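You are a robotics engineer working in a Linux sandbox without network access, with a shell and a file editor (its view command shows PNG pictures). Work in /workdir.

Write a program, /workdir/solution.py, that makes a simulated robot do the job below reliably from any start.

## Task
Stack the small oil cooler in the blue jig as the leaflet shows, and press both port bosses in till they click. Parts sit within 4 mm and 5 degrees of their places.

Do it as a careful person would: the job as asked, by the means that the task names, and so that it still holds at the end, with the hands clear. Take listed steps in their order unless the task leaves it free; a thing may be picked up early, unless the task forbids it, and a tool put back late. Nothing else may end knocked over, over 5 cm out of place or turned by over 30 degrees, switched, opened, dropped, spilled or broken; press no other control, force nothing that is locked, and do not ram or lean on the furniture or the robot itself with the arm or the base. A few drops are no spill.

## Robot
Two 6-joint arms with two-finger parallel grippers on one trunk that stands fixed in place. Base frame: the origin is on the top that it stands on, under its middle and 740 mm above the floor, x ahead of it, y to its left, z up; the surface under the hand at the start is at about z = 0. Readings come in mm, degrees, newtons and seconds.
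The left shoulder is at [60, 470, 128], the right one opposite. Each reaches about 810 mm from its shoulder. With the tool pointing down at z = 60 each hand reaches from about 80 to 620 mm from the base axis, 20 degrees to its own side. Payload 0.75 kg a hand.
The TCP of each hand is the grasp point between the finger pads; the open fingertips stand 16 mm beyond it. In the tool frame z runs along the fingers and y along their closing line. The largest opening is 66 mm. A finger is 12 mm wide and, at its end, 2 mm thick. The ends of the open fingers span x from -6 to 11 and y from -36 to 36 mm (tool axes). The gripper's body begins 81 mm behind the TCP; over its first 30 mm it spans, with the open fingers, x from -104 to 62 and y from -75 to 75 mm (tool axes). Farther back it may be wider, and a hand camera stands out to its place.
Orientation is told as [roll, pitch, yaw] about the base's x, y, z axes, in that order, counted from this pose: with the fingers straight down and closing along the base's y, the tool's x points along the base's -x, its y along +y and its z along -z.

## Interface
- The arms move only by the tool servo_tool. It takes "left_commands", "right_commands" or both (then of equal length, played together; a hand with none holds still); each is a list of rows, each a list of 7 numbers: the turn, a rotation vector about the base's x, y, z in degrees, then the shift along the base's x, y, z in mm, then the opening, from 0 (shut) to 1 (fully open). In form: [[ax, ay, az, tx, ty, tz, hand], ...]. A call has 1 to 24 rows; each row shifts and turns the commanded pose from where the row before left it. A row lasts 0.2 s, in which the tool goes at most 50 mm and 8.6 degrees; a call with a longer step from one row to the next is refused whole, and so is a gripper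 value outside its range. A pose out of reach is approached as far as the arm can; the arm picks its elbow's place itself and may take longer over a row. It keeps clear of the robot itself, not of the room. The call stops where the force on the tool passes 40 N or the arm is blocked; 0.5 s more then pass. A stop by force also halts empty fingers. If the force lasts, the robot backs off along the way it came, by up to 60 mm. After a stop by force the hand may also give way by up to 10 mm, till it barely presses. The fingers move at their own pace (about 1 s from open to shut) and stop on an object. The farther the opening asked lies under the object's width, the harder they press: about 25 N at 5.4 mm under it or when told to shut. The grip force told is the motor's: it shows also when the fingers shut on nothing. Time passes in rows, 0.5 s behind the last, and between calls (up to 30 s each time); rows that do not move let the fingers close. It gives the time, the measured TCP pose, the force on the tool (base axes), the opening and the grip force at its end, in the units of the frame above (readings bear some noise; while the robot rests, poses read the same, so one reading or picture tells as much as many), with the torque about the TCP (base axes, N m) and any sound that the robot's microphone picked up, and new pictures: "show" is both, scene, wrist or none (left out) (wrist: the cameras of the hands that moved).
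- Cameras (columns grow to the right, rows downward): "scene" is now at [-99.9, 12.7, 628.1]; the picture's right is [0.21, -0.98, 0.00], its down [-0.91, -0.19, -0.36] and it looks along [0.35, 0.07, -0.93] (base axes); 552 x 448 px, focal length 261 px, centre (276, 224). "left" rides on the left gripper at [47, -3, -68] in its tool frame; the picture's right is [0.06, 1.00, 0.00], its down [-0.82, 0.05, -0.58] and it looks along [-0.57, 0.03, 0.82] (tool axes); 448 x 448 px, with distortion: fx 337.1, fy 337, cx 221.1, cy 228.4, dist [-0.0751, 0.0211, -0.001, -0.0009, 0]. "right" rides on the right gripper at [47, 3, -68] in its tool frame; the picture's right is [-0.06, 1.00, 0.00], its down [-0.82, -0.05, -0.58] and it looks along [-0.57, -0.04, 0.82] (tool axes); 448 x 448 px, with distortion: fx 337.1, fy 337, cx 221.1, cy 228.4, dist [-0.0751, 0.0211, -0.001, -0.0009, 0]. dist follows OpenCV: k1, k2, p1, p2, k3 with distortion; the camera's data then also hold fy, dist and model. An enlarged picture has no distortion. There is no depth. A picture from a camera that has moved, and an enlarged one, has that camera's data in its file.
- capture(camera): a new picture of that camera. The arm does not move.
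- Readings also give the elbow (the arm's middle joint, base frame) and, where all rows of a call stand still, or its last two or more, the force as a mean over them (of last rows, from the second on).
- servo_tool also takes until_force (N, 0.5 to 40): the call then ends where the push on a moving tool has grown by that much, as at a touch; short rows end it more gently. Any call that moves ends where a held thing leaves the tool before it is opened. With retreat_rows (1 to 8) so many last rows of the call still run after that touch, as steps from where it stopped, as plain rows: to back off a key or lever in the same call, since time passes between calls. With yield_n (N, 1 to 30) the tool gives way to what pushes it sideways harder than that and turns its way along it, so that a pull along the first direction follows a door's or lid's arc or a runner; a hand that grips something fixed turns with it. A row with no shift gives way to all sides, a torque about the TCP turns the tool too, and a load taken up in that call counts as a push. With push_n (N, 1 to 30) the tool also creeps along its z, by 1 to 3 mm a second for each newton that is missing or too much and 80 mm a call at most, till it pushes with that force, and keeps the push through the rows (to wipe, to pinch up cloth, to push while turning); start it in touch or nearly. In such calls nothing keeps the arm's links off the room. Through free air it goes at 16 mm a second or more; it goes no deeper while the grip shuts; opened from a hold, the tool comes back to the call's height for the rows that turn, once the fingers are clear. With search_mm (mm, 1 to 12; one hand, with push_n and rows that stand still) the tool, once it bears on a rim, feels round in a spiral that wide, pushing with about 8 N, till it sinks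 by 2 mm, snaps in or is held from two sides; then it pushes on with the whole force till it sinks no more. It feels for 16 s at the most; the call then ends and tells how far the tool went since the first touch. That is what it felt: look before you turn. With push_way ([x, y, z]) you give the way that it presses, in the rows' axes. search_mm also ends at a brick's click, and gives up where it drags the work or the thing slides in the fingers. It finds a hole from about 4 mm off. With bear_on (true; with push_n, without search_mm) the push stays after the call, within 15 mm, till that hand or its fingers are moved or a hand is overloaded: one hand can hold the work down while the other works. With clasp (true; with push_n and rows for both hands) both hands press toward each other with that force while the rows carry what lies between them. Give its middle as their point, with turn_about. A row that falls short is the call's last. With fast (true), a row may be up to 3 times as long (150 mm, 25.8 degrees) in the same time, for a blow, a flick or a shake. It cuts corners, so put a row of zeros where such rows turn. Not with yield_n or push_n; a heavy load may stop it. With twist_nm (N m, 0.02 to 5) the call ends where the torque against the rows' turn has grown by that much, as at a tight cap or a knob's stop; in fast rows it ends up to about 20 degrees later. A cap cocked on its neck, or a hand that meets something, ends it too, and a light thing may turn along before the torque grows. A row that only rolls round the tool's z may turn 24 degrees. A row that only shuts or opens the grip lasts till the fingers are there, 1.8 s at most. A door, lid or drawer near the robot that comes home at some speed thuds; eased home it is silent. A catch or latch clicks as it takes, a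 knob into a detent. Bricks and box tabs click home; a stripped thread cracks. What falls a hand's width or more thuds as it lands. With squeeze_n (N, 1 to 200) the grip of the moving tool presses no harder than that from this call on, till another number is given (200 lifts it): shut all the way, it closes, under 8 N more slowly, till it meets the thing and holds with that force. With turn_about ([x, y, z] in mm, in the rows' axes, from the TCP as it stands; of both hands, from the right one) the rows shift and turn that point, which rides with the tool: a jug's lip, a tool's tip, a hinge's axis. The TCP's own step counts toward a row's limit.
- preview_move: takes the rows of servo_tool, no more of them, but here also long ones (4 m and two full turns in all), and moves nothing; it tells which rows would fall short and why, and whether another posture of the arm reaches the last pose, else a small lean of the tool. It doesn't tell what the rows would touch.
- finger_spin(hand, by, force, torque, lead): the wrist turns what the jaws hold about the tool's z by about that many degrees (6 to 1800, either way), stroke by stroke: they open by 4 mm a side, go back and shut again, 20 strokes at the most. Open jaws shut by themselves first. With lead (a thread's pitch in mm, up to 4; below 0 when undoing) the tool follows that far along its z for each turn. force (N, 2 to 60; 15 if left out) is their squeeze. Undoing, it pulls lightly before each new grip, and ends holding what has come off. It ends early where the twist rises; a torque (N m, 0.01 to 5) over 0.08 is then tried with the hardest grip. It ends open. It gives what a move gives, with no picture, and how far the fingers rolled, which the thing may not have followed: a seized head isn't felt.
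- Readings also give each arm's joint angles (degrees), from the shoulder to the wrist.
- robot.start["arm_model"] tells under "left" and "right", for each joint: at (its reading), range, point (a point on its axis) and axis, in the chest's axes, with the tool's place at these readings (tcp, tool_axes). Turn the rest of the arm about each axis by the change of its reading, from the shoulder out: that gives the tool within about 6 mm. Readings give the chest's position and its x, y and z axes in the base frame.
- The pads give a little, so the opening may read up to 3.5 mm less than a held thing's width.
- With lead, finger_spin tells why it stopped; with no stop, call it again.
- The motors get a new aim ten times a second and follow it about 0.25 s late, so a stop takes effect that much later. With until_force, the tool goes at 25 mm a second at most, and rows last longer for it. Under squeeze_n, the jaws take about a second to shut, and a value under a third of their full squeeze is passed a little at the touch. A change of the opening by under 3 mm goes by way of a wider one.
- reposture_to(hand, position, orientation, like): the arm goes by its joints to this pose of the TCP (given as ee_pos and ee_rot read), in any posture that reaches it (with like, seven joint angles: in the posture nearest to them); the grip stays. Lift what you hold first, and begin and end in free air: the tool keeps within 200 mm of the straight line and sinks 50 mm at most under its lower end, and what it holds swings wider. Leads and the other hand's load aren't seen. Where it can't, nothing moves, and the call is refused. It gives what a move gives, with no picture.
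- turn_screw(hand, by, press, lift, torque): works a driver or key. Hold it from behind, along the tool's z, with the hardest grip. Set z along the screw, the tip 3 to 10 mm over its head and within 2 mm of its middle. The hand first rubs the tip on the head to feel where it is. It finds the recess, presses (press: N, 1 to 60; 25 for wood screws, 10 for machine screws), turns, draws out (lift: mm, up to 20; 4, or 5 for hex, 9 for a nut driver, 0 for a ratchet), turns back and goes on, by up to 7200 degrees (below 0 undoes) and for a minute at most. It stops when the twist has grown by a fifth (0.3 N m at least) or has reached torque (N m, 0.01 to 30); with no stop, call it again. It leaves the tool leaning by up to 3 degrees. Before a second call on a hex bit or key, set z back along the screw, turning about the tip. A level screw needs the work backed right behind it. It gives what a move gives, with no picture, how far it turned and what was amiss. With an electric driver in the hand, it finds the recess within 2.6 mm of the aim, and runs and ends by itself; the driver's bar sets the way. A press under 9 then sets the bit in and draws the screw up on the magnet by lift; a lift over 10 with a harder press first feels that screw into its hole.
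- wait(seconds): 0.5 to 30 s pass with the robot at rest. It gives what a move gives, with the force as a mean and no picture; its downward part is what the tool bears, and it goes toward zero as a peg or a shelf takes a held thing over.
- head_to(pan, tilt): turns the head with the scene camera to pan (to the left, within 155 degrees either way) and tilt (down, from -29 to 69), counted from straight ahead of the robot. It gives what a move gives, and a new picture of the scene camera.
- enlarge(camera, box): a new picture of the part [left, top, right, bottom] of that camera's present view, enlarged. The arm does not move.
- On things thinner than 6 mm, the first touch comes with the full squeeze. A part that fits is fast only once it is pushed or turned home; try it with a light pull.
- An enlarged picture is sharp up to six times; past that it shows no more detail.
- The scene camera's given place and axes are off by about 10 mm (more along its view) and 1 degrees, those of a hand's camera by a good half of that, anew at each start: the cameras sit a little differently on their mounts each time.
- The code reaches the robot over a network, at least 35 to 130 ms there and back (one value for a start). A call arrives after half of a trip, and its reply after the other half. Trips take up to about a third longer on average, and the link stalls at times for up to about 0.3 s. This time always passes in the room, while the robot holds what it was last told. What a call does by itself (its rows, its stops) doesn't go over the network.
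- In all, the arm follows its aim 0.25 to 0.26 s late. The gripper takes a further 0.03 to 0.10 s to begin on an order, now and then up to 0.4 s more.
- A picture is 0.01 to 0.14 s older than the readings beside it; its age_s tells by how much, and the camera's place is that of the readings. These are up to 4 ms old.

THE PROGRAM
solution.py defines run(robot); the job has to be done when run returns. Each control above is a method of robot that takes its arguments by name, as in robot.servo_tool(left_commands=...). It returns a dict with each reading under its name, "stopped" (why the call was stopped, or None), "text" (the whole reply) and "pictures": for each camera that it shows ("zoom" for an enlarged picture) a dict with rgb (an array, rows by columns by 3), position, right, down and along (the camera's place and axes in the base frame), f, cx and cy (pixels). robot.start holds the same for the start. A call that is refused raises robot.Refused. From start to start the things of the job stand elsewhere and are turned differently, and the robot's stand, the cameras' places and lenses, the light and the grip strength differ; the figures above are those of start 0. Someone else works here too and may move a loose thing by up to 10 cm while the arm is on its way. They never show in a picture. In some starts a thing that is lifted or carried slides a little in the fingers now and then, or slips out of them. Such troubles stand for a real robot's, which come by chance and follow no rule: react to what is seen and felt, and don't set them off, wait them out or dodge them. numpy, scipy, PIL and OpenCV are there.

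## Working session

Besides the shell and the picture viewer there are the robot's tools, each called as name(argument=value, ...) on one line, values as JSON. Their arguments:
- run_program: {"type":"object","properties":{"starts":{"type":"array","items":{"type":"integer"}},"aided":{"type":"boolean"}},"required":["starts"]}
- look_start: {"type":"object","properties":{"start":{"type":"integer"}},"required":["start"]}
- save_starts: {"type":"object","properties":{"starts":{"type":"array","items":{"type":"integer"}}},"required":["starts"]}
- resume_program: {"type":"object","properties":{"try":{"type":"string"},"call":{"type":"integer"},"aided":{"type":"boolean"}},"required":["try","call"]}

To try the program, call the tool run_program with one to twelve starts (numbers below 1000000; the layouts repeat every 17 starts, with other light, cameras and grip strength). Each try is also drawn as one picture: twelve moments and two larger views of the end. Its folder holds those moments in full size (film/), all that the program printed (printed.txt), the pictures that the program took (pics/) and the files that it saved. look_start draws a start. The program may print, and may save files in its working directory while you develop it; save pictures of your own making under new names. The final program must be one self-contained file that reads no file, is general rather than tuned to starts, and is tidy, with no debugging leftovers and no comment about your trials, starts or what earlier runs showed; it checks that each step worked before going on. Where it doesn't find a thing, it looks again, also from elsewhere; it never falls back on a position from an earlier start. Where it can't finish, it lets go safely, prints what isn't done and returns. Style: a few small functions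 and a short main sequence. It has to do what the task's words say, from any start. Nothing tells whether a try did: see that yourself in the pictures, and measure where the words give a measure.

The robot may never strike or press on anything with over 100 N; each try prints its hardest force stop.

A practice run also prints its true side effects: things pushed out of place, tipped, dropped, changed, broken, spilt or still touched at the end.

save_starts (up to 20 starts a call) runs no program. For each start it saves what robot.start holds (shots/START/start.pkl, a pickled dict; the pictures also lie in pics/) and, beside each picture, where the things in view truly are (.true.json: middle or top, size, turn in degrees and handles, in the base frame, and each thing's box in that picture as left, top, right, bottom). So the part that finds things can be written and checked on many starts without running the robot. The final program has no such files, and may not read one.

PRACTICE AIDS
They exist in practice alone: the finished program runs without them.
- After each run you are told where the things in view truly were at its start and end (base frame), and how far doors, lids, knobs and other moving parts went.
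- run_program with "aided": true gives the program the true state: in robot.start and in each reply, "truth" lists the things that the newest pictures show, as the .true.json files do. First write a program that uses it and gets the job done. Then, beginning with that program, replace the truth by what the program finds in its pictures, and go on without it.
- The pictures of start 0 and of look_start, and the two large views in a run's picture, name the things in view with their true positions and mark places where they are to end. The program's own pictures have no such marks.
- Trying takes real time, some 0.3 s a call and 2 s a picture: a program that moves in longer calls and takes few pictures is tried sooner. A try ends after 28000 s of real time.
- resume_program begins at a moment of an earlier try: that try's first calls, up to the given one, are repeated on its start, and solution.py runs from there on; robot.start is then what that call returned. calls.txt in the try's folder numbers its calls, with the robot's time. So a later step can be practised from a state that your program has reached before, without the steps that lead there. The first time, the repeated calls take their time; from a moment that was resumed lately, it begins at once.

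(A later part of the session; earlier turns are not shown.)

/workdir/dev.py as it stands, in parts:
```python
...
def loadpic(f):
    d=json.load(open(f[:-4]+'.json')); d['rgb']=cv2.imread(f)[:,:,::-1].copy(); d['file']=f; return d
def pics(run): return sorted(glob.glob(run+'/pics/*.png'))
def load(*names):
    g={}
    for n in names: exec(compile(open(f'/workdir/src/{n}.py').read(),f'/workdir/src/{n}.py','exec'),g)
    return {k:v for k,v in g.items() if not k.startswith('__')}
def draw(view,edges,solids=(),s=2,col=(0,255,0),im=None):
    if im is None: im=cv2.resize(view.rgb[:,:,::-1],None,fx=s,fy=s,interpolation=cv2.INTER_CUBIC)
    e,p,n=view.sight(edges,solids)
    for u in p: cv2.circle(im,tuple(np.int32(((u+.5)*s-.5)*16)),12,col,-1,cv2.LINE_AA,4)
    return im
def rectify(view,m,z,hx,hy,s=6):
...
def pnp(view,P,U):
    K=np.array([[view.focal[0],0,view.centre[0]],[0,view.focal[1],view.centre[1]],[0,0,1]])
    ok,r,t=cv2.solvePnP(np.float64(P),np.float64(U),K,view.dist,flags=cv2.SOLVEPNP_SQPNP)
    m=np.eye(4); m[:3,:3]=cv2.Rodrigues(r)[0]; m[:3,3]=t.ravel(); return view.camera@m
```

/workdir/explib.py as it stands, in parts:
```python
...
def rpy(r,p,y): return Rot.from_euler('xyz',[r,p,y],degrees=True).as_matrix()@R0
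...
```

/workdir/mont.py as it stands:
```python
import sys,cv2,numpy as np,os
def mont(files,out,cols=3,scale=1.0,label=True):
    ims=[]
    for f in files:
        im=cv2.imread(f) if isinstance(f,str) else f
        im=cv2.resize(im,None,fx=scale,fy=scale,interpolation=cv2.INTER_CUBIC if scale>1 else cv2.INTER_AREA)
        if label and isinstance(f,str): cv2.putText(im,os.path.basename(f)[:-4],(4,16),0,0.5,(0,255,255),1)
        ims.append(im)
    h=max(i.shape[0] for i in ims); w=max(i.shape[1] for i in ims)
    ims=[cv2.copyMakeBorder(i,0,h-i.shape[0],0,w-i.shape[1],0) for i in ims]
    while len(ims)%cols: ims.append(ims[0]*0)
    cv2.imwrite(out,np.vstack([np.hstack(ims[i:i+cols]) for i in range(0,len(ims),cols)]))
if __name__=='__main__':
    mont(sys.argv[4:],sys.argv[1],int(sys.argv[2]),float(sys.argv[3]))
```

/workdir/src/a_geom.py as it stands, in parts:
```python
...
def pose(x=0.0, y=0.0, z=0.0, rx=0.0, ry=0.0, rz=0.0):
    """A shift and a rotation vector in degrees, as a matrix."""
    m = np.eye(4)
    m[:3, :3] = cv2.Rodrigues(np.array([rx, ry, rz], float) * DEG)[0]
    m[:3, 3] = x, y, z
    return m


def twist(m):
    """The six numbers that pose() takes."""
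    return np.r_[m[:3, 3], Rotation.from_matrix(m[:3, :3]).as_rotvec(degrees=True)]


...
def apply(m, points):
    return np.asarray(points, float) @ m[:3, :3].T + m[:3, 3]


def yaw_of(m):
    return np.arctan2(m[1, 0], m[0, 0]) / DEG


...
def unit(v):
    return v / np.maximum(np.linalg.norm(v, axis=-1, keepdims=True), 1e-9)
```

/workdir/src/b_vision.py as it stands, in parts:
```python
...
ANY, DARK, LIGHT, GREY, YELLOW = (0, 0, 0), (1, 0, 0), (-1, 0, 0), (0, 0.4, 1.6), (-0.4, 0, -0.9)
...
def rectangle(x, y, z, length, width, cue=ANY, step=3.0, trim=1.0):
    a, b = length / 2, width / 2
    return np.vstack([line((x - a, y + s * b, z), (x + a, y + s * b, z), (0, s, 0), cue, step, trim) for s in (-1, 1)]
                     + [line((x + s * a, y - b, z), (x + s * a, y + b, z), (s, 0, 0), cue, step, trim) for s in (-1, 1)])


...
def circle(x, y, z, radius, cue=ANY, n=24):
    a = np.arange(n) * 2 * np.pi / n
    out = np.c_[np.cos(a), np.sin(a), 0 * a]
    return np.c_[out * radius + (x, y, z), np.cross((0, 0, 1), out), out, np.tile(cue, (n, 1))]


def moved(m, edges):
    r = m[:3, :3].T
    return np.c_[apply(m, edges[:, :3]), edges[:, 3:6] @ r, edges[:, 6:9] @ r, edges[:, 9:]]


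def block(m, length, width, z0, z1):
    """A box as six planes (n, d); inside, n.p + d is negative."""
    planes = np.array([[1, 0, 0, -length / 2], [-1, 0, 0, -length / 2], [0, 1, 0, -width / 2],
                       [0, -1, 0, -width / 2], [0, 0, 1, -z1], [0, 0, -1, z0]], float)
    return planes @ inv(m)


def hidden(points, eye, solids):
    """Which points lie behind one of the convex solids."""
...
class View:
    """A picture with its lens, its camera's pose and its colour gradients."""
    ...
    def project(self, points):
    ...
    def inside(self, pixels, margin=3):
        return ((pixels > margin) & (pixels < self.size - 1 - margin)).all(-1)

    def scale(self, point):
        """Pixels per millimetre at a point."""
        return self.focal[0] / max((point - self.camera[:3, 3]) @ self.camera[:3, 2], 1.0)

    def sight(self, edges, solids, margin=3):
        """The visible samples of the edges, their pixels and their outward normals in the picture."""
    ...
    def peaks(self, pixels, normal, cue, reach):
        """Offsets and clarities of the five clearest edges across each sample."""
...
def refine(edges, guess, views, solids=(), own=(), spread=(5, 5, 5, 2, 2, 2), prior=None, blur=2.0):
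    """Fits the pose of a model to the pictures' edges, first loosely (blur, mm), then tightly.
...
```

View /workdir/tmp/a.png

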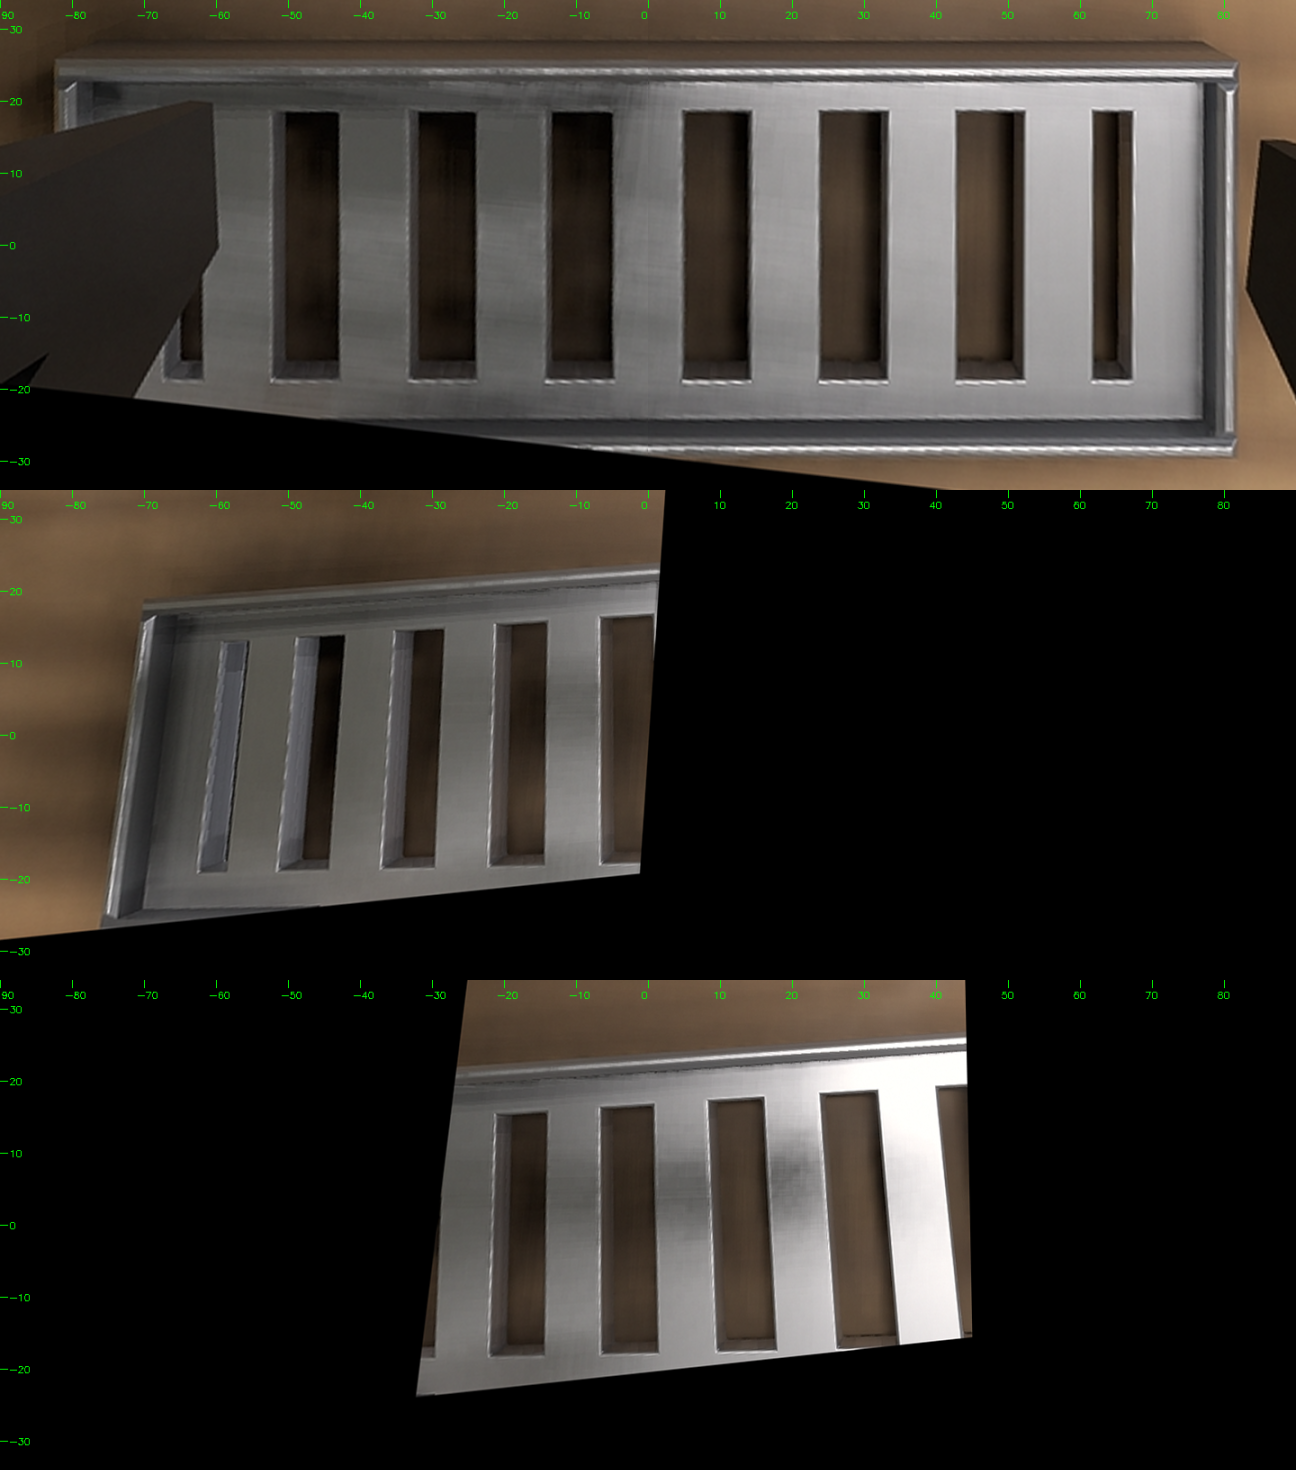

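```bash
cd /workdir; cat >> src/b_vision.py <<'EOF'


class Plan:
    """A level patch at height z as the views show it from above, for trying a model at every place in it."""

    def __init__(self, views, middle, half, z, cell, solids=()):
        self.z, self.cell, self.eye, self.maps, self.layers = z, cell, views[0].camera[:3, 3], {}, []
        self.half = np.int32(np.ceil(np.ones(2) * half / cell))
        self.middle = np.array(middle[:2], float)
        x, y = np.meshgrid(*(m + cell * np.arange(-h, h + 1) for m, h in zip(self.middle, self.half)), indexing="ij")
        points = np.dstack([x, y, np.full_like(x, z)])
        free = ~hidden(points[::4, ::4].reshape(-1, 3), self.eye, solids).reshape(x[::4, ::4].shape)
        free = cv2.resize(cv2.erode(np.uint8(free), None), x.shape[::-1]) > 0
        for view in views:
            pixels = view.project(points).astype("f4")
            source = cv2.GaussianBlur(view.lab, (0, 0), max(0.4, 0.4 * cell * view.scale(np.r_[self.middle, z])))
            lab = cv2.remap(source, pixels, None, cv2.INTER_LINEAR, borderMode=cv2.BORDER_REPLICATE)
            slopes = [cv2.Scharr(lab, cv2.CV_32F, *d, scale=1 / 32) for d in ((0, 1), (1, 0))]
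            self.layers.append((*slopes, view.inside(pixels) & free))

    def contrast(self, cue, sector):
        sector %= 16 if any(cue) else 8
        if (cue, sector) not in self.maps:
            c, s = np.float32(np.cos(sector * np.pi / 8)), np.float32(np.sin(sector * np.pi / 8))
            best = 0
            for gx, gy, seen in self.layers:
                across, along = gx * c + gy * s, gy * c - gx * s
                size = across @ np.float32(cue) if any(cue) else np.sqrt(np.einsum("ijc,ijc->ij", across, across))
                size = (size - 0.7 * np.sqrt(np.einsum("ijc,ijc->ij", along, along)) - 1).clip(0) * seen
                best = np.maximum(best, size / (size + 6))
            self.maps[cue, sector] = cv2.GaussianBlur(cv2.dilate(best, None), (0, 0), 0.7)
        return self.maps[cue, sector]

    def search(self, edges, guess, span, turns, own=(), count=4, apart=8.0):
        """The best few (score, pose) within span of the guess, which stands at the patch's middle."""
        span = np.int32(np.ones(2) * span / self.cell)
        scores = np.zeros((len(turns), *(2 * span + 1)), "f4")
        for score, turn in zip(scores, turns):
            m = guess @ pose(rz=turn)
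            placed = moved(m, edges)
            placed = placed[~hidden(placed[:, :3], self.eye, [s @ inv(m) for s in own])]
            flat, ahead, aside = (self.onto(placed[:, :3] + 0.1 * d) for d in (0, placed[:, 3:6], placed[:, 6:9]))
            normal = unit(ahead - flat)[:, ::-1] * (1, -1)
            normal *= np.where(((aside - flat) * normal).sum(1) < 0, -1, 1)[:, None]
            sectors = np.int32(np.round(np.arctan2(normal[:, 1], normal[:, 0]) * 8 / np.pi))
            corners = np.int32(np.round((flat - self.middle) / self.cell)) + self.half - span
            for (i, j), sector, cue in zip(corners, sectors, placed[:, 9:]):
                if min(i, j) >= 0 and i <= 2 * (self.half - span)[0] and j <= 2 * (self.half - span)[1]:
                    score += self.contrast(tuple(cue), sector)[i:i + score.shape[0], j:j + score.shape[1]]
            score /= max(len(placed), 1)
        top, found, r = scores.max(0), [], int(apart / self.cell)
        for _ in range(count):
            i, j = np.unravel_index(top.argmax(), top.shape)
            shift = (np.array([i, j]) - span) * self.cell
            found.append((top[i, j], pose(*shift) @ guess @ pose(rz=turns[scores[:, i, j].argmax()])))
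            top[max(0, i - r):i + r + 1, max(0, j - r):j + r + 1] = 0
        return found

    def onto(self, points):
        ray = points - self.eye
        return self.eye[:2] + ray[:, :2] * ((self.z - self.eye[2]) / np.minimum(ray[:, 2:], -1))
EOF
cat > tmp/an5.py <<'EOF'
import sys; sys.path.insert(0,'/workdir')
from dev import *
globals().update(load('a_geom','b_vision'))
from mont import mont
V=lambda n,r='005_start1': View(loadpic(glob.glob(f'runs/{r}/pics/{n:03d}_*.png')[0]))
SL=[-47.5,-28.5,-9.5,9.5,28.5,47.5]
TANK=np.vstack([rectangle(0,0,30,160,54,GREY)]+[rectangle(x,0,30,12.2,40.2,DARK) for x in SL]+[rectangle(x,0,30,8.2,40.2,DARK) for x in (-64.5,64.5)])
Z=[V(n,'003_start1') for n in range(9,15)]
for z in Z: z.camera=Z[0].camera.copy()
# camera from the true tank, tube tops and fin tops
TOPS=np.vstack([moved(pose(x,y,0,rz=83),rectangle(0,0,122,5.5,33,ANY)) for x,y in [(315,312),(311,282),(308,252),(304,223),(301,193),(298,163)]]+[moved(pose(x,y,0,rz=88),rectangle(0,0,86,10,36,ANY)) for x,y in [(312,-209),(311,-239),(310,-269),(308,-299),(307,-329),(306,-359),(305,-389)]])
E=np.vstack([moved(pose(185,330,0,rz=83),TANK),TOPS])
P=Plan(Z,(200,0),(200,450),30,1.5)
c=P.search(moved(pose(-200,0,0),E),pose(200,0,0),25,[-2,-1,0,1,2]); print([(s,twist(m)) for s,m in c])
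m,sh,sd=refine(moved(pose(-200,0,0),E),c[0][1],Z,spread=[15,15,15,2,2,2],blur=3); print(twist(m),sh,sd)
D=m@pose(-200,0,0)
for z in Z: z.camera=inv(D)@z.camera
print(Z[0].camera[:3,3])
pickle.dump(Z[0].camera,open('tmp/cam1.pkl','wb'))
ims=[rectify(Z[3],pose(30,-255,0,rz=-75),24,100,45,6),rectify(Z[4],pose(306,237,0,rz=-97),30,150,50,4),rectify(Z[5],pose(308,-299,0,rz=-92),30,150,50,4),rectify(Z[1],pose(150,260,0,rz=-90),24,150,60,4)]
mont(ims,'tmp/a.png',1,1)
EOF
python3 tmp/an5.py
```

```text
[(np.float32(0.63615793), array([194.,  12.,   0.,   0.,   0.,   1.])), (np.float32(0.5533707), array([182.,  12.,   0.,   0.,   0.,  -1.])), (np.float32(0.5251119), array([203.,  12.,   0.,   0.,   0.,   2.])), (np.float32(0.52229446), array([195.5, -24. ,   0. ,   0. ,   0. ,   2. ]))]
[195.29   9.11   3.93   0.75  -0.52   1.81] 0.8168785512158409 [0.13 0.08 0.13 0.03 0.1  0.02]
[-88.21   8.15 626.83]
```

View /workdir/tmp/a.png

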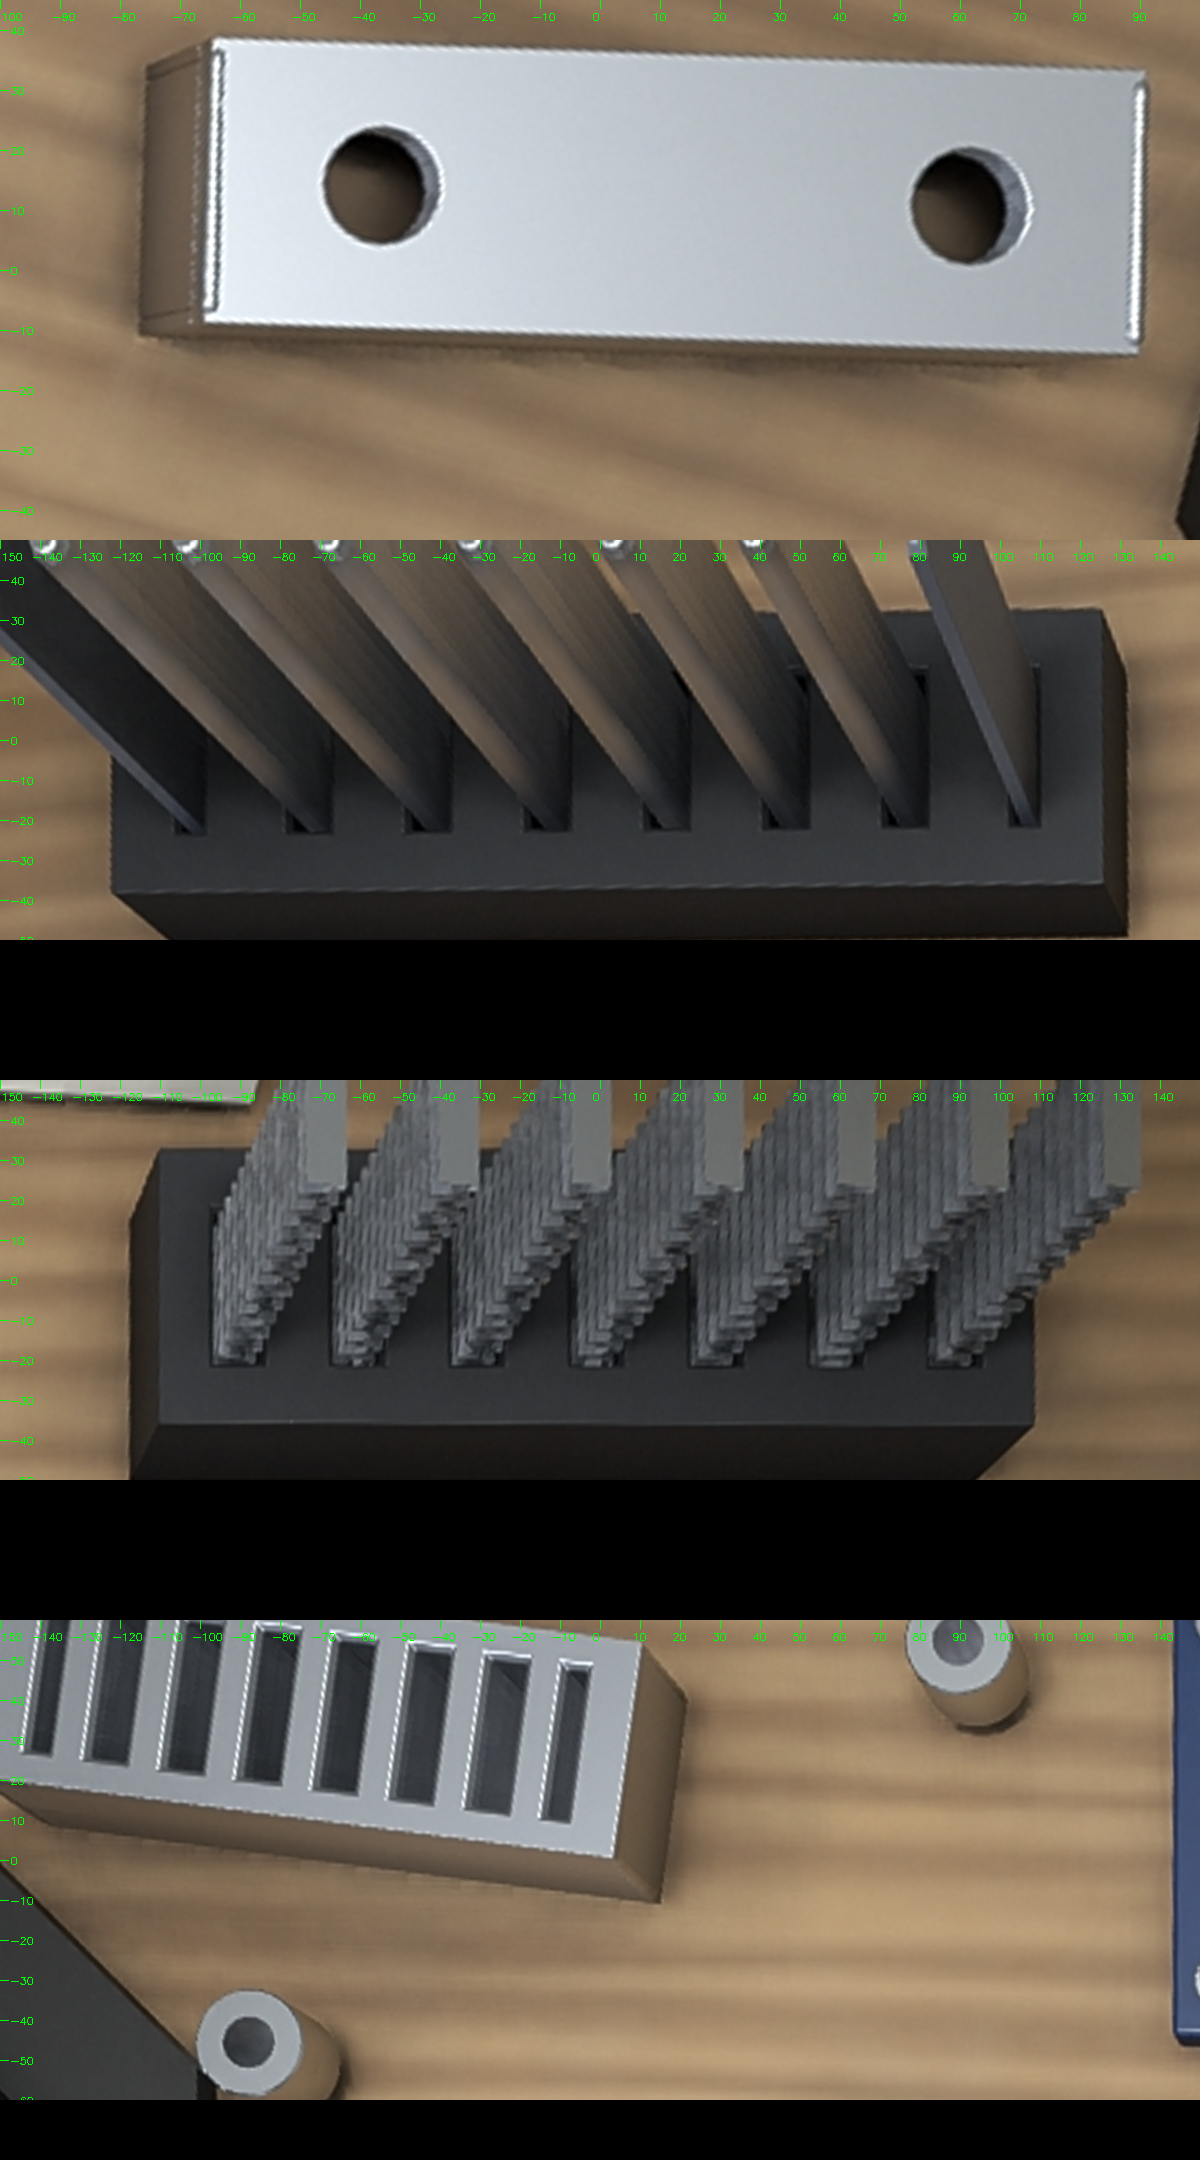

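```bash
cd /workdir; cat > tmp/bundle.py <<'EOF'
import sys; sys.path.insert(0,'/workdir')
from dev import *
globals().update(load('a_geom','b_vision'))
from mont import mont
SL=[-47.5,-28.5,-9.5,9.5,28.5,47.5]
S=dict(jl=240,jw=120,jh=8,lx=0,ly=-50,ll=71,lw=12.5,ex=87,et=12,el=40,sx=63,sl=25,sy=34,st=12,bh=18,
 sw=12.2,sl2=40.2,px=64.5,hl=160,hw=54,hf=6,hh=12,hs=9.6,hsl=37.6,il=154,iw=48.4,ul=153,uw=47,uh=28,ux=48,ur=9.7,
 rl=250,rw=70,rh=30,fl=220,fw=70,fh=30,br=13,bi=6.5,bz=26,tt=5.5,tw=33)
def ln(a,b,out,cue,n):
    a,b=np.array(a,float),np.array(b,float); t=(np.arange(n)+1)/(n+1)
    return np.c_[a+t[:,None]*(b-a),np.tile(np.r_[unit(b-a),out,cue],(n,1))]
def rc(x,y,z,l,w,cue,n=(8,8)):
    a,b=l/2,w/2
    return np.vstack([ln((x-a,y+s*b,z),(x+a,y+s*b,z),(0,s,0),cue,n[0]) for s in(-1,1)]+[ln((x+s*a,y-b,z),(x+s*a,y+b,z),(s,0,0),cue,n[1]) for s in(-1,1)])
def up(x,y,l,w,z0,z1,cue,n=3): return np.vstack([ln((x+s*l/2,y+t*w/2,z0),(x+s*l/2,y+t*w/2,z1),(s,t,0),cue,n) for s in(-1,1) for t in(-1,1)])
I=np.eye(4)
def models(p):
    g=type('S',(),p); M={}
    B=[(s*g.ex,0,g.et,g.el) for s in(-1,1)]+[(s*g.sx,t*g.sy,g.sl,g.st) for s in(-1,1) for t in(-1,1)]
    M['jig']=(np.vstack([rc(0,0,g.jh-.3,g.jl,g.jw,GREY,(40,20)),rc(0,0,0,g.jl,g.jw,DARK,(40,20)),rc(g.lx,g.ly,g.jh,g.ll,g.lw,YELLOW,(20,4))]+[np.vstack([rc(x,y,g.jh,l,w,DARK,(4,4)),rc(x,y,g.bh,l,w,DARK,(4,4)),up(x,y,l,w,g.jh,g.bh,DARK,2)]) for x,y,l,w in B]),[block(I,g.jl-1,g.jw-1,.3,g.jh-.6)]+[block(pose(x,y),l-.3,w-.3,g.jh+.1,g.bh-.1) for x,y,l,w in B])
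    M['tank']=(np.vstack([rc(0,0,30,160,54,GREY,(40,14)),rc(0,0,0,160,54,ANY,(20,8))]+[rc(x,0,30,g.sw,g.sl2,DARK,(3,9)) for x in SL]+[rc(x,0,30,g.sw-4,g.sl2,DARK,(2,9)) for x in(-g.px,g.px)]),[block(I,159.6,53.6,.2,29.8)])
    M['head']=(np.vstack([rc(0,0,g.hh,g.hl,g.hw,GREY,(40,14)),rc(0,0,0,g.hl,g.hw,ANY,(20,8)),rc(0,0,g.hf,g.il,g.iw,LIGHT,(20,8))]+[rc(x,0,g.hf,g.hs,g.hsl,DARK,(3,9)) for x in SL]+[rc(x,0,g.hf,g.hs-4,g.hsl,DARK,(2,9)) for x in(-g.px,g.px)]),[block(I,g.hl-.4,g.hw-.4,.2,g.hf-.2)]+[block(pose(0,s*25.7),159,2,0,g.hh-.3) for s in(-1,1)]+[block(pose(s*78.7),2,53,0,g.hh-.3) for s in(-1,1)])
    M['up']=(np.vstack([rc(0,0,g.uh,g.ul,g.uw,GREY,(40,14)),rc(0,0,0,g.ul,g.uw,ANY,(20,8)),up(0,0,g.ul,g.uw,0,g.uh,ANY,4)]+[circle(s*g.ux,0,g.uh,g.ur,DARK) for s in(-1,1)]),[block(I,g.ul-.4,g.uw-.4,.2,g.uh-.2)])
    X=[-75,-45,-15,15,45,75]; F=np.arange(-90,91,30)
    M['rack']=(np.vstack([rc(0,0,g.rh,g.rl,g.rw,DARK,(40,14)),rc(0,0,0,g.rl,g.rw,DARK,(40,14)),up(0,0,g.rl,g.rw,0,g.rh,DARK,4)]+[rc(x,0,122,g.tt,g.tw,LIGHT,(1,9)) for x in X]),[block(I,g.rl-.4,g.rw-.4,.2,g.rh-.2)]+[block(pose(x),9,37,0,120) for x in X+[-105,105]])
    M['frack']=(np.vstack([rc(0,0,g.fh,g.fl,g.fw,DARK,(40,14)),rc(0,0,0,g.fl,g.fw,DARK,(40,14)),up(0,0,g.fl,g.fw,0,g.fh,DARK,4)]+[rc(x,0,86,10,36,ANY,(2,9)) for x in F]),[block(I,g.fl-.4,g.fw-.4,.2,g.fh-.2)]+[block(pose(x),10.5,36.5,0,84) for x in F])
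    M['b1']=M['b2']=(np.vstack([circle(0,0,g.bz,g.br,GREY),circle(0,0,g.bz,g.bi,DARK,12)]),[])
    return M
O=dict(jig=[169,-2,-90],tank=[185,330,83],head=[195,-225,90],up=[45,-262,-77],rack=[306,237.5,-97],frack=[308.3,-299,-92],b1=[205,170,0],b2=[105,348,0])
P2=lambda o: pose(o[0],o[1],rz=o[2])
groups=[]
def grp(run,ns,objs,cam=None):
    vs=[View(loadpic(glob.glob(f'runs/{run}/pics/{n:03d}_*.png')[0])) for n in ns]
    c=vs[0].camera if cam is None else cam
    for v in vs: v.camera=c
    groups.append([vs,c,objs,c.copy()]); return vs
cam1=pickle.load(open('tmp/cam1.pkl','rb'))
Z=grp('003_start1',range(9,15),list(O),cam1)
M=models(S)
for k in O:
    if k in('tank','rack','frack'): continue
    z={'jig':8,'head':6,'up':28}.get(k,26)
    c=Plan(Z,O[k],170,z,1.0).search(M[k][0],P2(O[k]),30,np.arange(-8,8.1,1) if k[0]!='b' else [0],M[k][1])[0]
    O[k]=[*c[1][:2,3],yaw_of(c[1])]; print(k,c[0],O[k])
for run in('005_start1','005_start18'):
    fs=pics('runs/'+run)[5:]; gs=[]
    for f in fs:
        n=int(os.path.basename(f)[:3])
        if 'zoom' in f: gs[-1].append(n)
        else: gs.append([n])
    for ns,objs in zip(gs,[['jig'],['jig'],['jig','b1','b2','tank'],['tank','b2'],['tank','b2'],['rack'],['rack'],None,['head'],['head'],['frack'],['frack'],['up']]):
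        if not objs: continue
        vs=grp(run,ns,objs); k=objs[0]; z={'jig':8,'head':6,'up':28,'rack':122,'frack':86}.get(k,30)
        best=(0,)
        for dz in(-10,-5,0,5,10):
            for sc,m in Plan(vs,O[k],170,z+dz,1.0).search(M[k][0],pose(z=dz)@P2(O[k]),25,np.arange(-6,6.1,2),M[k][1],2):
                m,sh,sd=refine(M[k][0],m,vs,own=M[k][1],spread=[9,9,9,3,3,3],blur=2.5)
                if sh>best[0]: best=(sh,m)
        c=P2(O[k])@inv(best[1])@vs[0].camera
        print(run,ns,k,round(best[0],2),twist(inv(groups[-1][3])@c))
        groups[-1][1]=c
        for v in vs: v.camera=c
keys=list(S); S0=dict(S); ok=list(O)
for it,bl in enumerate([1.5,1.2,1,.8,.6,.5,.4,.3,.3,.25,.25]):
    n=len(keys)+3*len(ok)+6*len(groups); H=np.zeros((n,n)); b=np.zeros(n)
    M=models(S); dM=[models({**S,k:S[k]+.01}) for k in keys]; tot=[]
    for gi,(vs,c,objs,c0) in enumerate(groups):
        sol=[s@inv(P2(O[k])) for k in O for s in M[k][1]]
        for v in vs:
            v.camera=c
            for k in objs:
                m=P2(O[k]); E=moved(m,M[k][0]); E=np.c_[E,np.arange(len(E))]
                e,px,nr=v.sight(E,sol)
                if len(e)<3: continue
                idx=np.int32(e[:,-1]); sg=max(.9,bl*v.scale(e[:,:3].mean(0)))
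                off,cl=v.peaks(px,nr,e[:,9:12],2.5*sg); od=cl**2*np.exp(-.5*(off/sg)**2); t=od.sum(1); o=(od*off).sum(1)/(t+1e-9); w=t/(t+.04)/sg**2
                D=lambda P:((v.project(P)-px)*nr).sum(1)*100
                Jm=np.zeros((len(e),n))
                for i in range(len(keys)): Jm[:,i]=D(apply(m,dM[i][k][0][idx,:3]))
                for i in range(3): Jm[:,len(keys)+3*ok.index(k)+i]=D(apply(P2(np.array(O[k])+np.eye(3)[i]*.01),M[k][0][idx,:3]))
                for i in range(6): Jm[:,len(keys)+3*len(ok)+6*gi+i]=D(apply(c@inv(pose(*np.eye(6)[i]*.01))@inv(c),e[:,:3]))
                H+=Jm.T*w@Jm; b+=Jm.T*w@o; tot+=list(t/(t+.04))
    pr=np.r_[[1/4]*len(keys),np.concatenate([[9,9,9] if k in('tank','rack','frack') else [.01]*3 for k in ok]),[.01]*(6*len(groups))]
    for k,t in dict(tank=[185,330,83],rack=[306,237.5,-97],frack=[308.3,-299,-92]).items():
        i=len(keys)+3*ok.index(k); b[i:i+3]+=9*(np.array(t)-O[k])
    d=np.linalg.solve(H+np.diag(pr),b)
    for i,k in enumerate(keys): S[k]+=d[i]
    for i,k in enumerate(ok): O[k]=np.array(O[k])+d[len(keys)+3*i:][:3]
    for gi,g in enumerate(groups): g[1]=g[1]@pose(*d[len(keys)+3*len(ok)+6*gi:][:6])
print(np.mean(tot),{k:round(float(v),2) for k,v in S.items()},O)
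M=models(S); sol=[s@inv(P2(O[k])) for k in O for s in M[k][1]]; E=np.vstack([moved(P2(O[k]),M[k][0]) for k in O])
ims=[]
for vs,c,objs,c0 in groups:
    for v in vs: v.camera=c
pickle.dump((S,O,[([v.rgb.shape for v in g[0]],g[1],g[3]) for g in groups]),open('tmp/bundle.pkl','wb'))
mont([draw(v,E,sol,1.5) for v in groups[0][0]+[groups[i][0][0] for i in(2,3,5,7,9,11)]],'tmp/a.png',4,.6)
EOF
time python3 tmp/bundle.py
```

```text
jig 0.76318115 [np.float64(172.0), np.float64(-1.0), np.float64(-90.0)]
head 0.80091417 [np.float64(203.0), np.float64(-233.0), np.float64(91.0)]
up 0.77764875 [np.float64(45.0), np.float64(-262.0), np.float64(-77.0)]
b1 0.82236105 [np.float64(204.0), np.float64(170.0), np.float64(0.0)]
b2 0.7995705 [np.float64(104.0), np.float64(347.0), np.float64(0.0)]
005_start1 [5] jig 0.68 [ 2.14  5.38 -2.36 -0.58  1.01  2.98]
005_start1 [6] jig 0.68 [ 2.36  8.89 -5.8   0.43  1.02  2.87]
005_start1 [8] jig 0.78 [-12.22   3.34  -3.71  -2.2   -1.04   1.84]
005_start1 [11, 12, 13] tank 0.83 [ 3.34  6.71 -5.82  1.99  0.62  2.15]
005_start1 [14, 15, 16] tank 0.89 [-8.31  4.84 -1.67 -1.88 -0.04  1.95]
005_start1 [19, 20] rack 0.4 [10.89 53.46 14.27 12.54 -1.03  2.46]
005_start1 [21, 23] rack 0.54 [ 3.75 20.53 -1.13  5.84  0.25  3.08]
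005_start1 [29, 30, 31] head 0.81 [-2.77 -4.04  3.6   0.4   1.18  1.78]
005_start1 [32, 34, 35] head 0.86 [-3.12  0.88  4.54  2.41 -1.06  0.48]
005_start1 [37, 38] frack 0.54 [ 0.66 -2.04  0.38  0.49  0.8   1.7 ]
005_start1 [40, 41] frack 0.55 [0.59 0.   1.53 0.91 0.55 1.74]
005_start1 [43, 45, 46] up 0.8 [-4.35  2.16  7.78  2.69 -1.73  0.28]
005_start18 [5] jig 0.69 [ 9.17  5.92 -7.38 -0.72  1.51  2.83]
005_start18 [6] jig 0.68 [  9.4    9.54 -11.01   0.24   1.4    2.65]
005_start18 [8] jig 0.79 [-4.6   3.74 -9.21 -2.24 -0.57  1.63]
005_start18 [11, 12, 13] tank 0.78 [ 10.09   7.79 -10.93   1.78   1.1    2.11]
005_start18 [14, 15, 16] tank 0.84 [-0.58  4.62 -6.76 -1.99  0.41  1.74]
005_start18 [19, 20] rack 0.47 [ 7.86 57.37 11.31 13.01  1.04  3.18]
005_start18 [21, 22] rack 0.5 [14.62 20.09 -1.09  6.1  -1.6   1.52]
005_start18 [28, 30, 31] head 0.78 [-7.04 -4.52  4.98 -0.04  2.25  1.16]
005_start18 [32, 33, 34] head 0.86 [-7.99  0.48  5.89  2.05  0.33  0.05]
005_start18 [37, 38] frack 0.53 [-2.89 -2.34  1.79  0.12  1.63  0.98]
005_start18 [39, 40] frack 0.57 [-3.4  -1.41  2.37  0.13  1.47  1.04]
005_start18 [42, 44, 45] up 0.8 [-3.68  0.7   9.16  1.94 -1.66 -0.91]
0.7727169270516345 {'jl': 239.82, 'jw': 119.54, 'jh': 9.04, 'lx': 0.03, 'ly': -49.13, 'll': 70.49, 'lw': 12.3, 'ex': 87.06, 'et': 12.49, 'el': 40.14, 'sx': 62.7, 'sl': 25.17, 'sy': 33.74, 'st': 12.55, 'bh': 21.25, 'sw': 11.66, 'sl2': 39.5, 'px': 64.5, 'hl': 159.95, 'hw': 53.76, 'hf': 8.24, 'hh': 13.37, 'hs': 9.34, 'hsl': 37.32, 'il': 154.24, 'iw': 47.97, 'ul': 154.18, 'uw': 47.1, 'uh': 31.15, 'ux': 48.29, 'ur': 9.62, 'rl': 250.07, 'rw': 70.19, 'rh': 26.42, 'fl': 218.98, 'fw': 69.02, 'fh': 27.73, 'br': 13.44, 'bi': 6.34, 'bz': 24.05, 'tt': 6.34, 'tw': 33.49} {'jig': array([170.16,  -0.29, -89.96]), 'tank': array([184.58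, 329.95,  82.61]), 'head': array([ 201.12, -230.92,   90.56]), 'up': array([  42.48, -258.96,  -76.99]), 'rack': array([306.47, 237.59, -96.58]), 'frack': array([ 308.25, -299.04,  -92.31]), 'b1': array([204.53, 170.53,   0.12]), 'b2': array([104.08, 347.18,  -0.12])}
real	0m20.841s
user	0m23.407s
sys	0m1.284s
```

View /workdir/tmp/a.png

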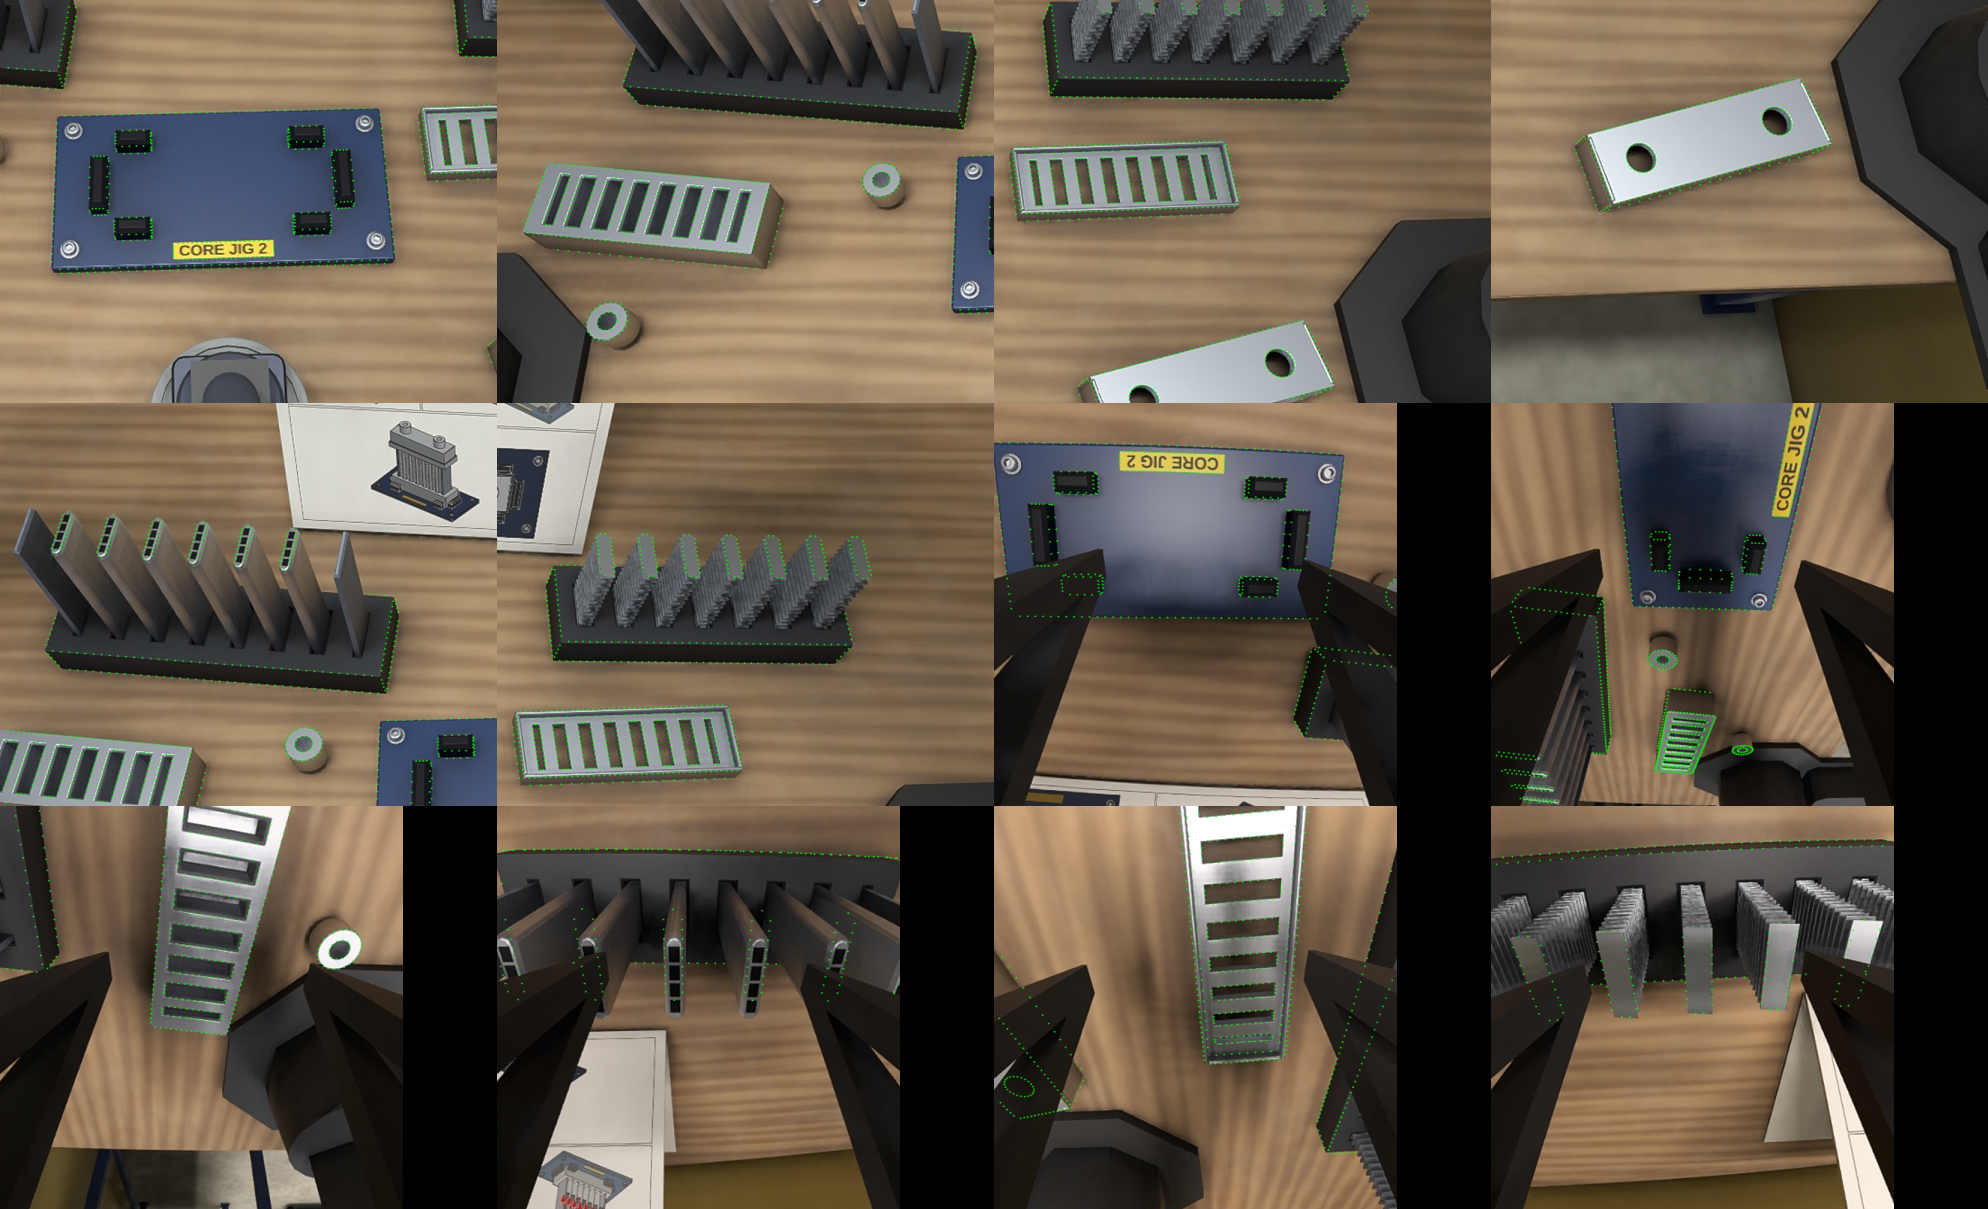

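```bash
cd /workdir; cat > tmp/an6.py <<'EOF'
import sys; sys.path.insert(0,'/workdir')
from dev import *
globals().update(load('a_geom','b_vision'))
from explib import rpy
from mont import mont
for i in range(0,17,3):
    s=pickle.load(open(f'shots/{i}/start.pkl','rb'))
    for h in('left','right'):
        T=np.eye(4); T[:3,:3]=rpy(*s[h+'_ee_rot']); T[:3,3]=s[h+'_ee_pos']; p=s['pictures'][h]
        print(i,h,twist(inv(T)@View(p).camera),p['f'],p['cx'],p['cy'],s[h+'_finger_gap'],end=' | ')
    print(s['pictures']['scene']['f'], s['arm_model']['left']['point'][1],s['chest position'])
V=lambda n,r='005_start1': View(loadpic(glob.glob(f'runs/{r}/pics/{n:03d}_*.png')[0]))
v=V(21); z=V(23)
m=pnp(v,[[x,y,122] for x in(-45,-15,15,45) for y in(-16.5,)]+[[-15,16.5,122],[15,16.5,122],[-15,-20,26],[15,-20,26]],[[382,149],[291,148],[197,147],[101,148],[280,233],[198,233],[257,84],[202,83]])
print(twist(m))
a=rectify(z,m,122,30,25,16)
P=Plan([v],(304,223),170,122,1.0)
mont([a,cv2.resize(V(12).rgb[240:448,0:260,::-1],None,fx=3.6,fy=3.6,interpolation=cv2.INTER_CUBIC)*2],'tmp/a.png',2,1)
EOF
python3 tmp/an6.py
```

```text
0 left [ 47.08  -1.8  -68.79 -28.15 -26.49  83.62] 337.1 221.1 228.4 66.1 | 0 right [ 47.52   3.04 -69.31 -26.97 -28.58  90.18] 337.1 221.1 228.4 66.1 | 260.8 [60.0, 470.0, 0.0] [0.2, 0.0, 128.1]
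3 left [ 46.58  -2.78 -68.71 -28.16 -26.45  83.61] 337.1 221.1 228.4 65.6 | 3 right [ 47.     3.06 -69.13 -27.01 -28.5   90.21] 337.1 221.1 228.4 66.1 | 258.7 [60.0, 470.0, 0.0] [0.1, 0.2, 127.9]
6 left [ 47.48  -3.5  -68.6  -27.98 -26.38  83.69] 337.1 221.1 228.4 66.1 | 6 right [ 46.85   2.28 -69.14 -26.83 -28.43  90.28] 337.1 221.1 228.4 66.0 | 245.8 [60.0, 470.0, 0.0] [0.0, 0.0, 127.8]
9 left [ 46.68  -2.22 -68.79 -28.1  -26.4   83.48] 337.1 221.1 228.4 66.2 | 9 right [ 47.29   3.26 -69.32 -26.89 -28.54  90.04] 337.1 221.1 228.4 66.1 | 255.2 [60.0, 470.0, 0.0] [0.0, -0.1, 127.9]
12 left [ 47.18  -1.78 -68.79 -27.97 -26.5   83.59] 337.1 221.1 228.4 66.2 | 12 right [ 47.65   3.4  -69.02 -26.75 -28.6   90.21] 337.1 221.1 228.4 66.0 | 235.3 [60.0, 470.0, 0.0] [0.1, 0.2, 128.0]
15 left [ 46.18  -2.6  -68.8  -28.18 -26.49  83.62] 337.1 221.1 228.4 65.9 | 15 right [ 46.78   3.18 -69.01 -27.04 -28.53  90.17] 337.1 221.1 228.4 66.0 | 228.0 [60.0, 470.0, 0.0] [0.1, 0.0, 127.9]
[312.8  229.23  -7.49   0.41  -3.12 -94.32]
```

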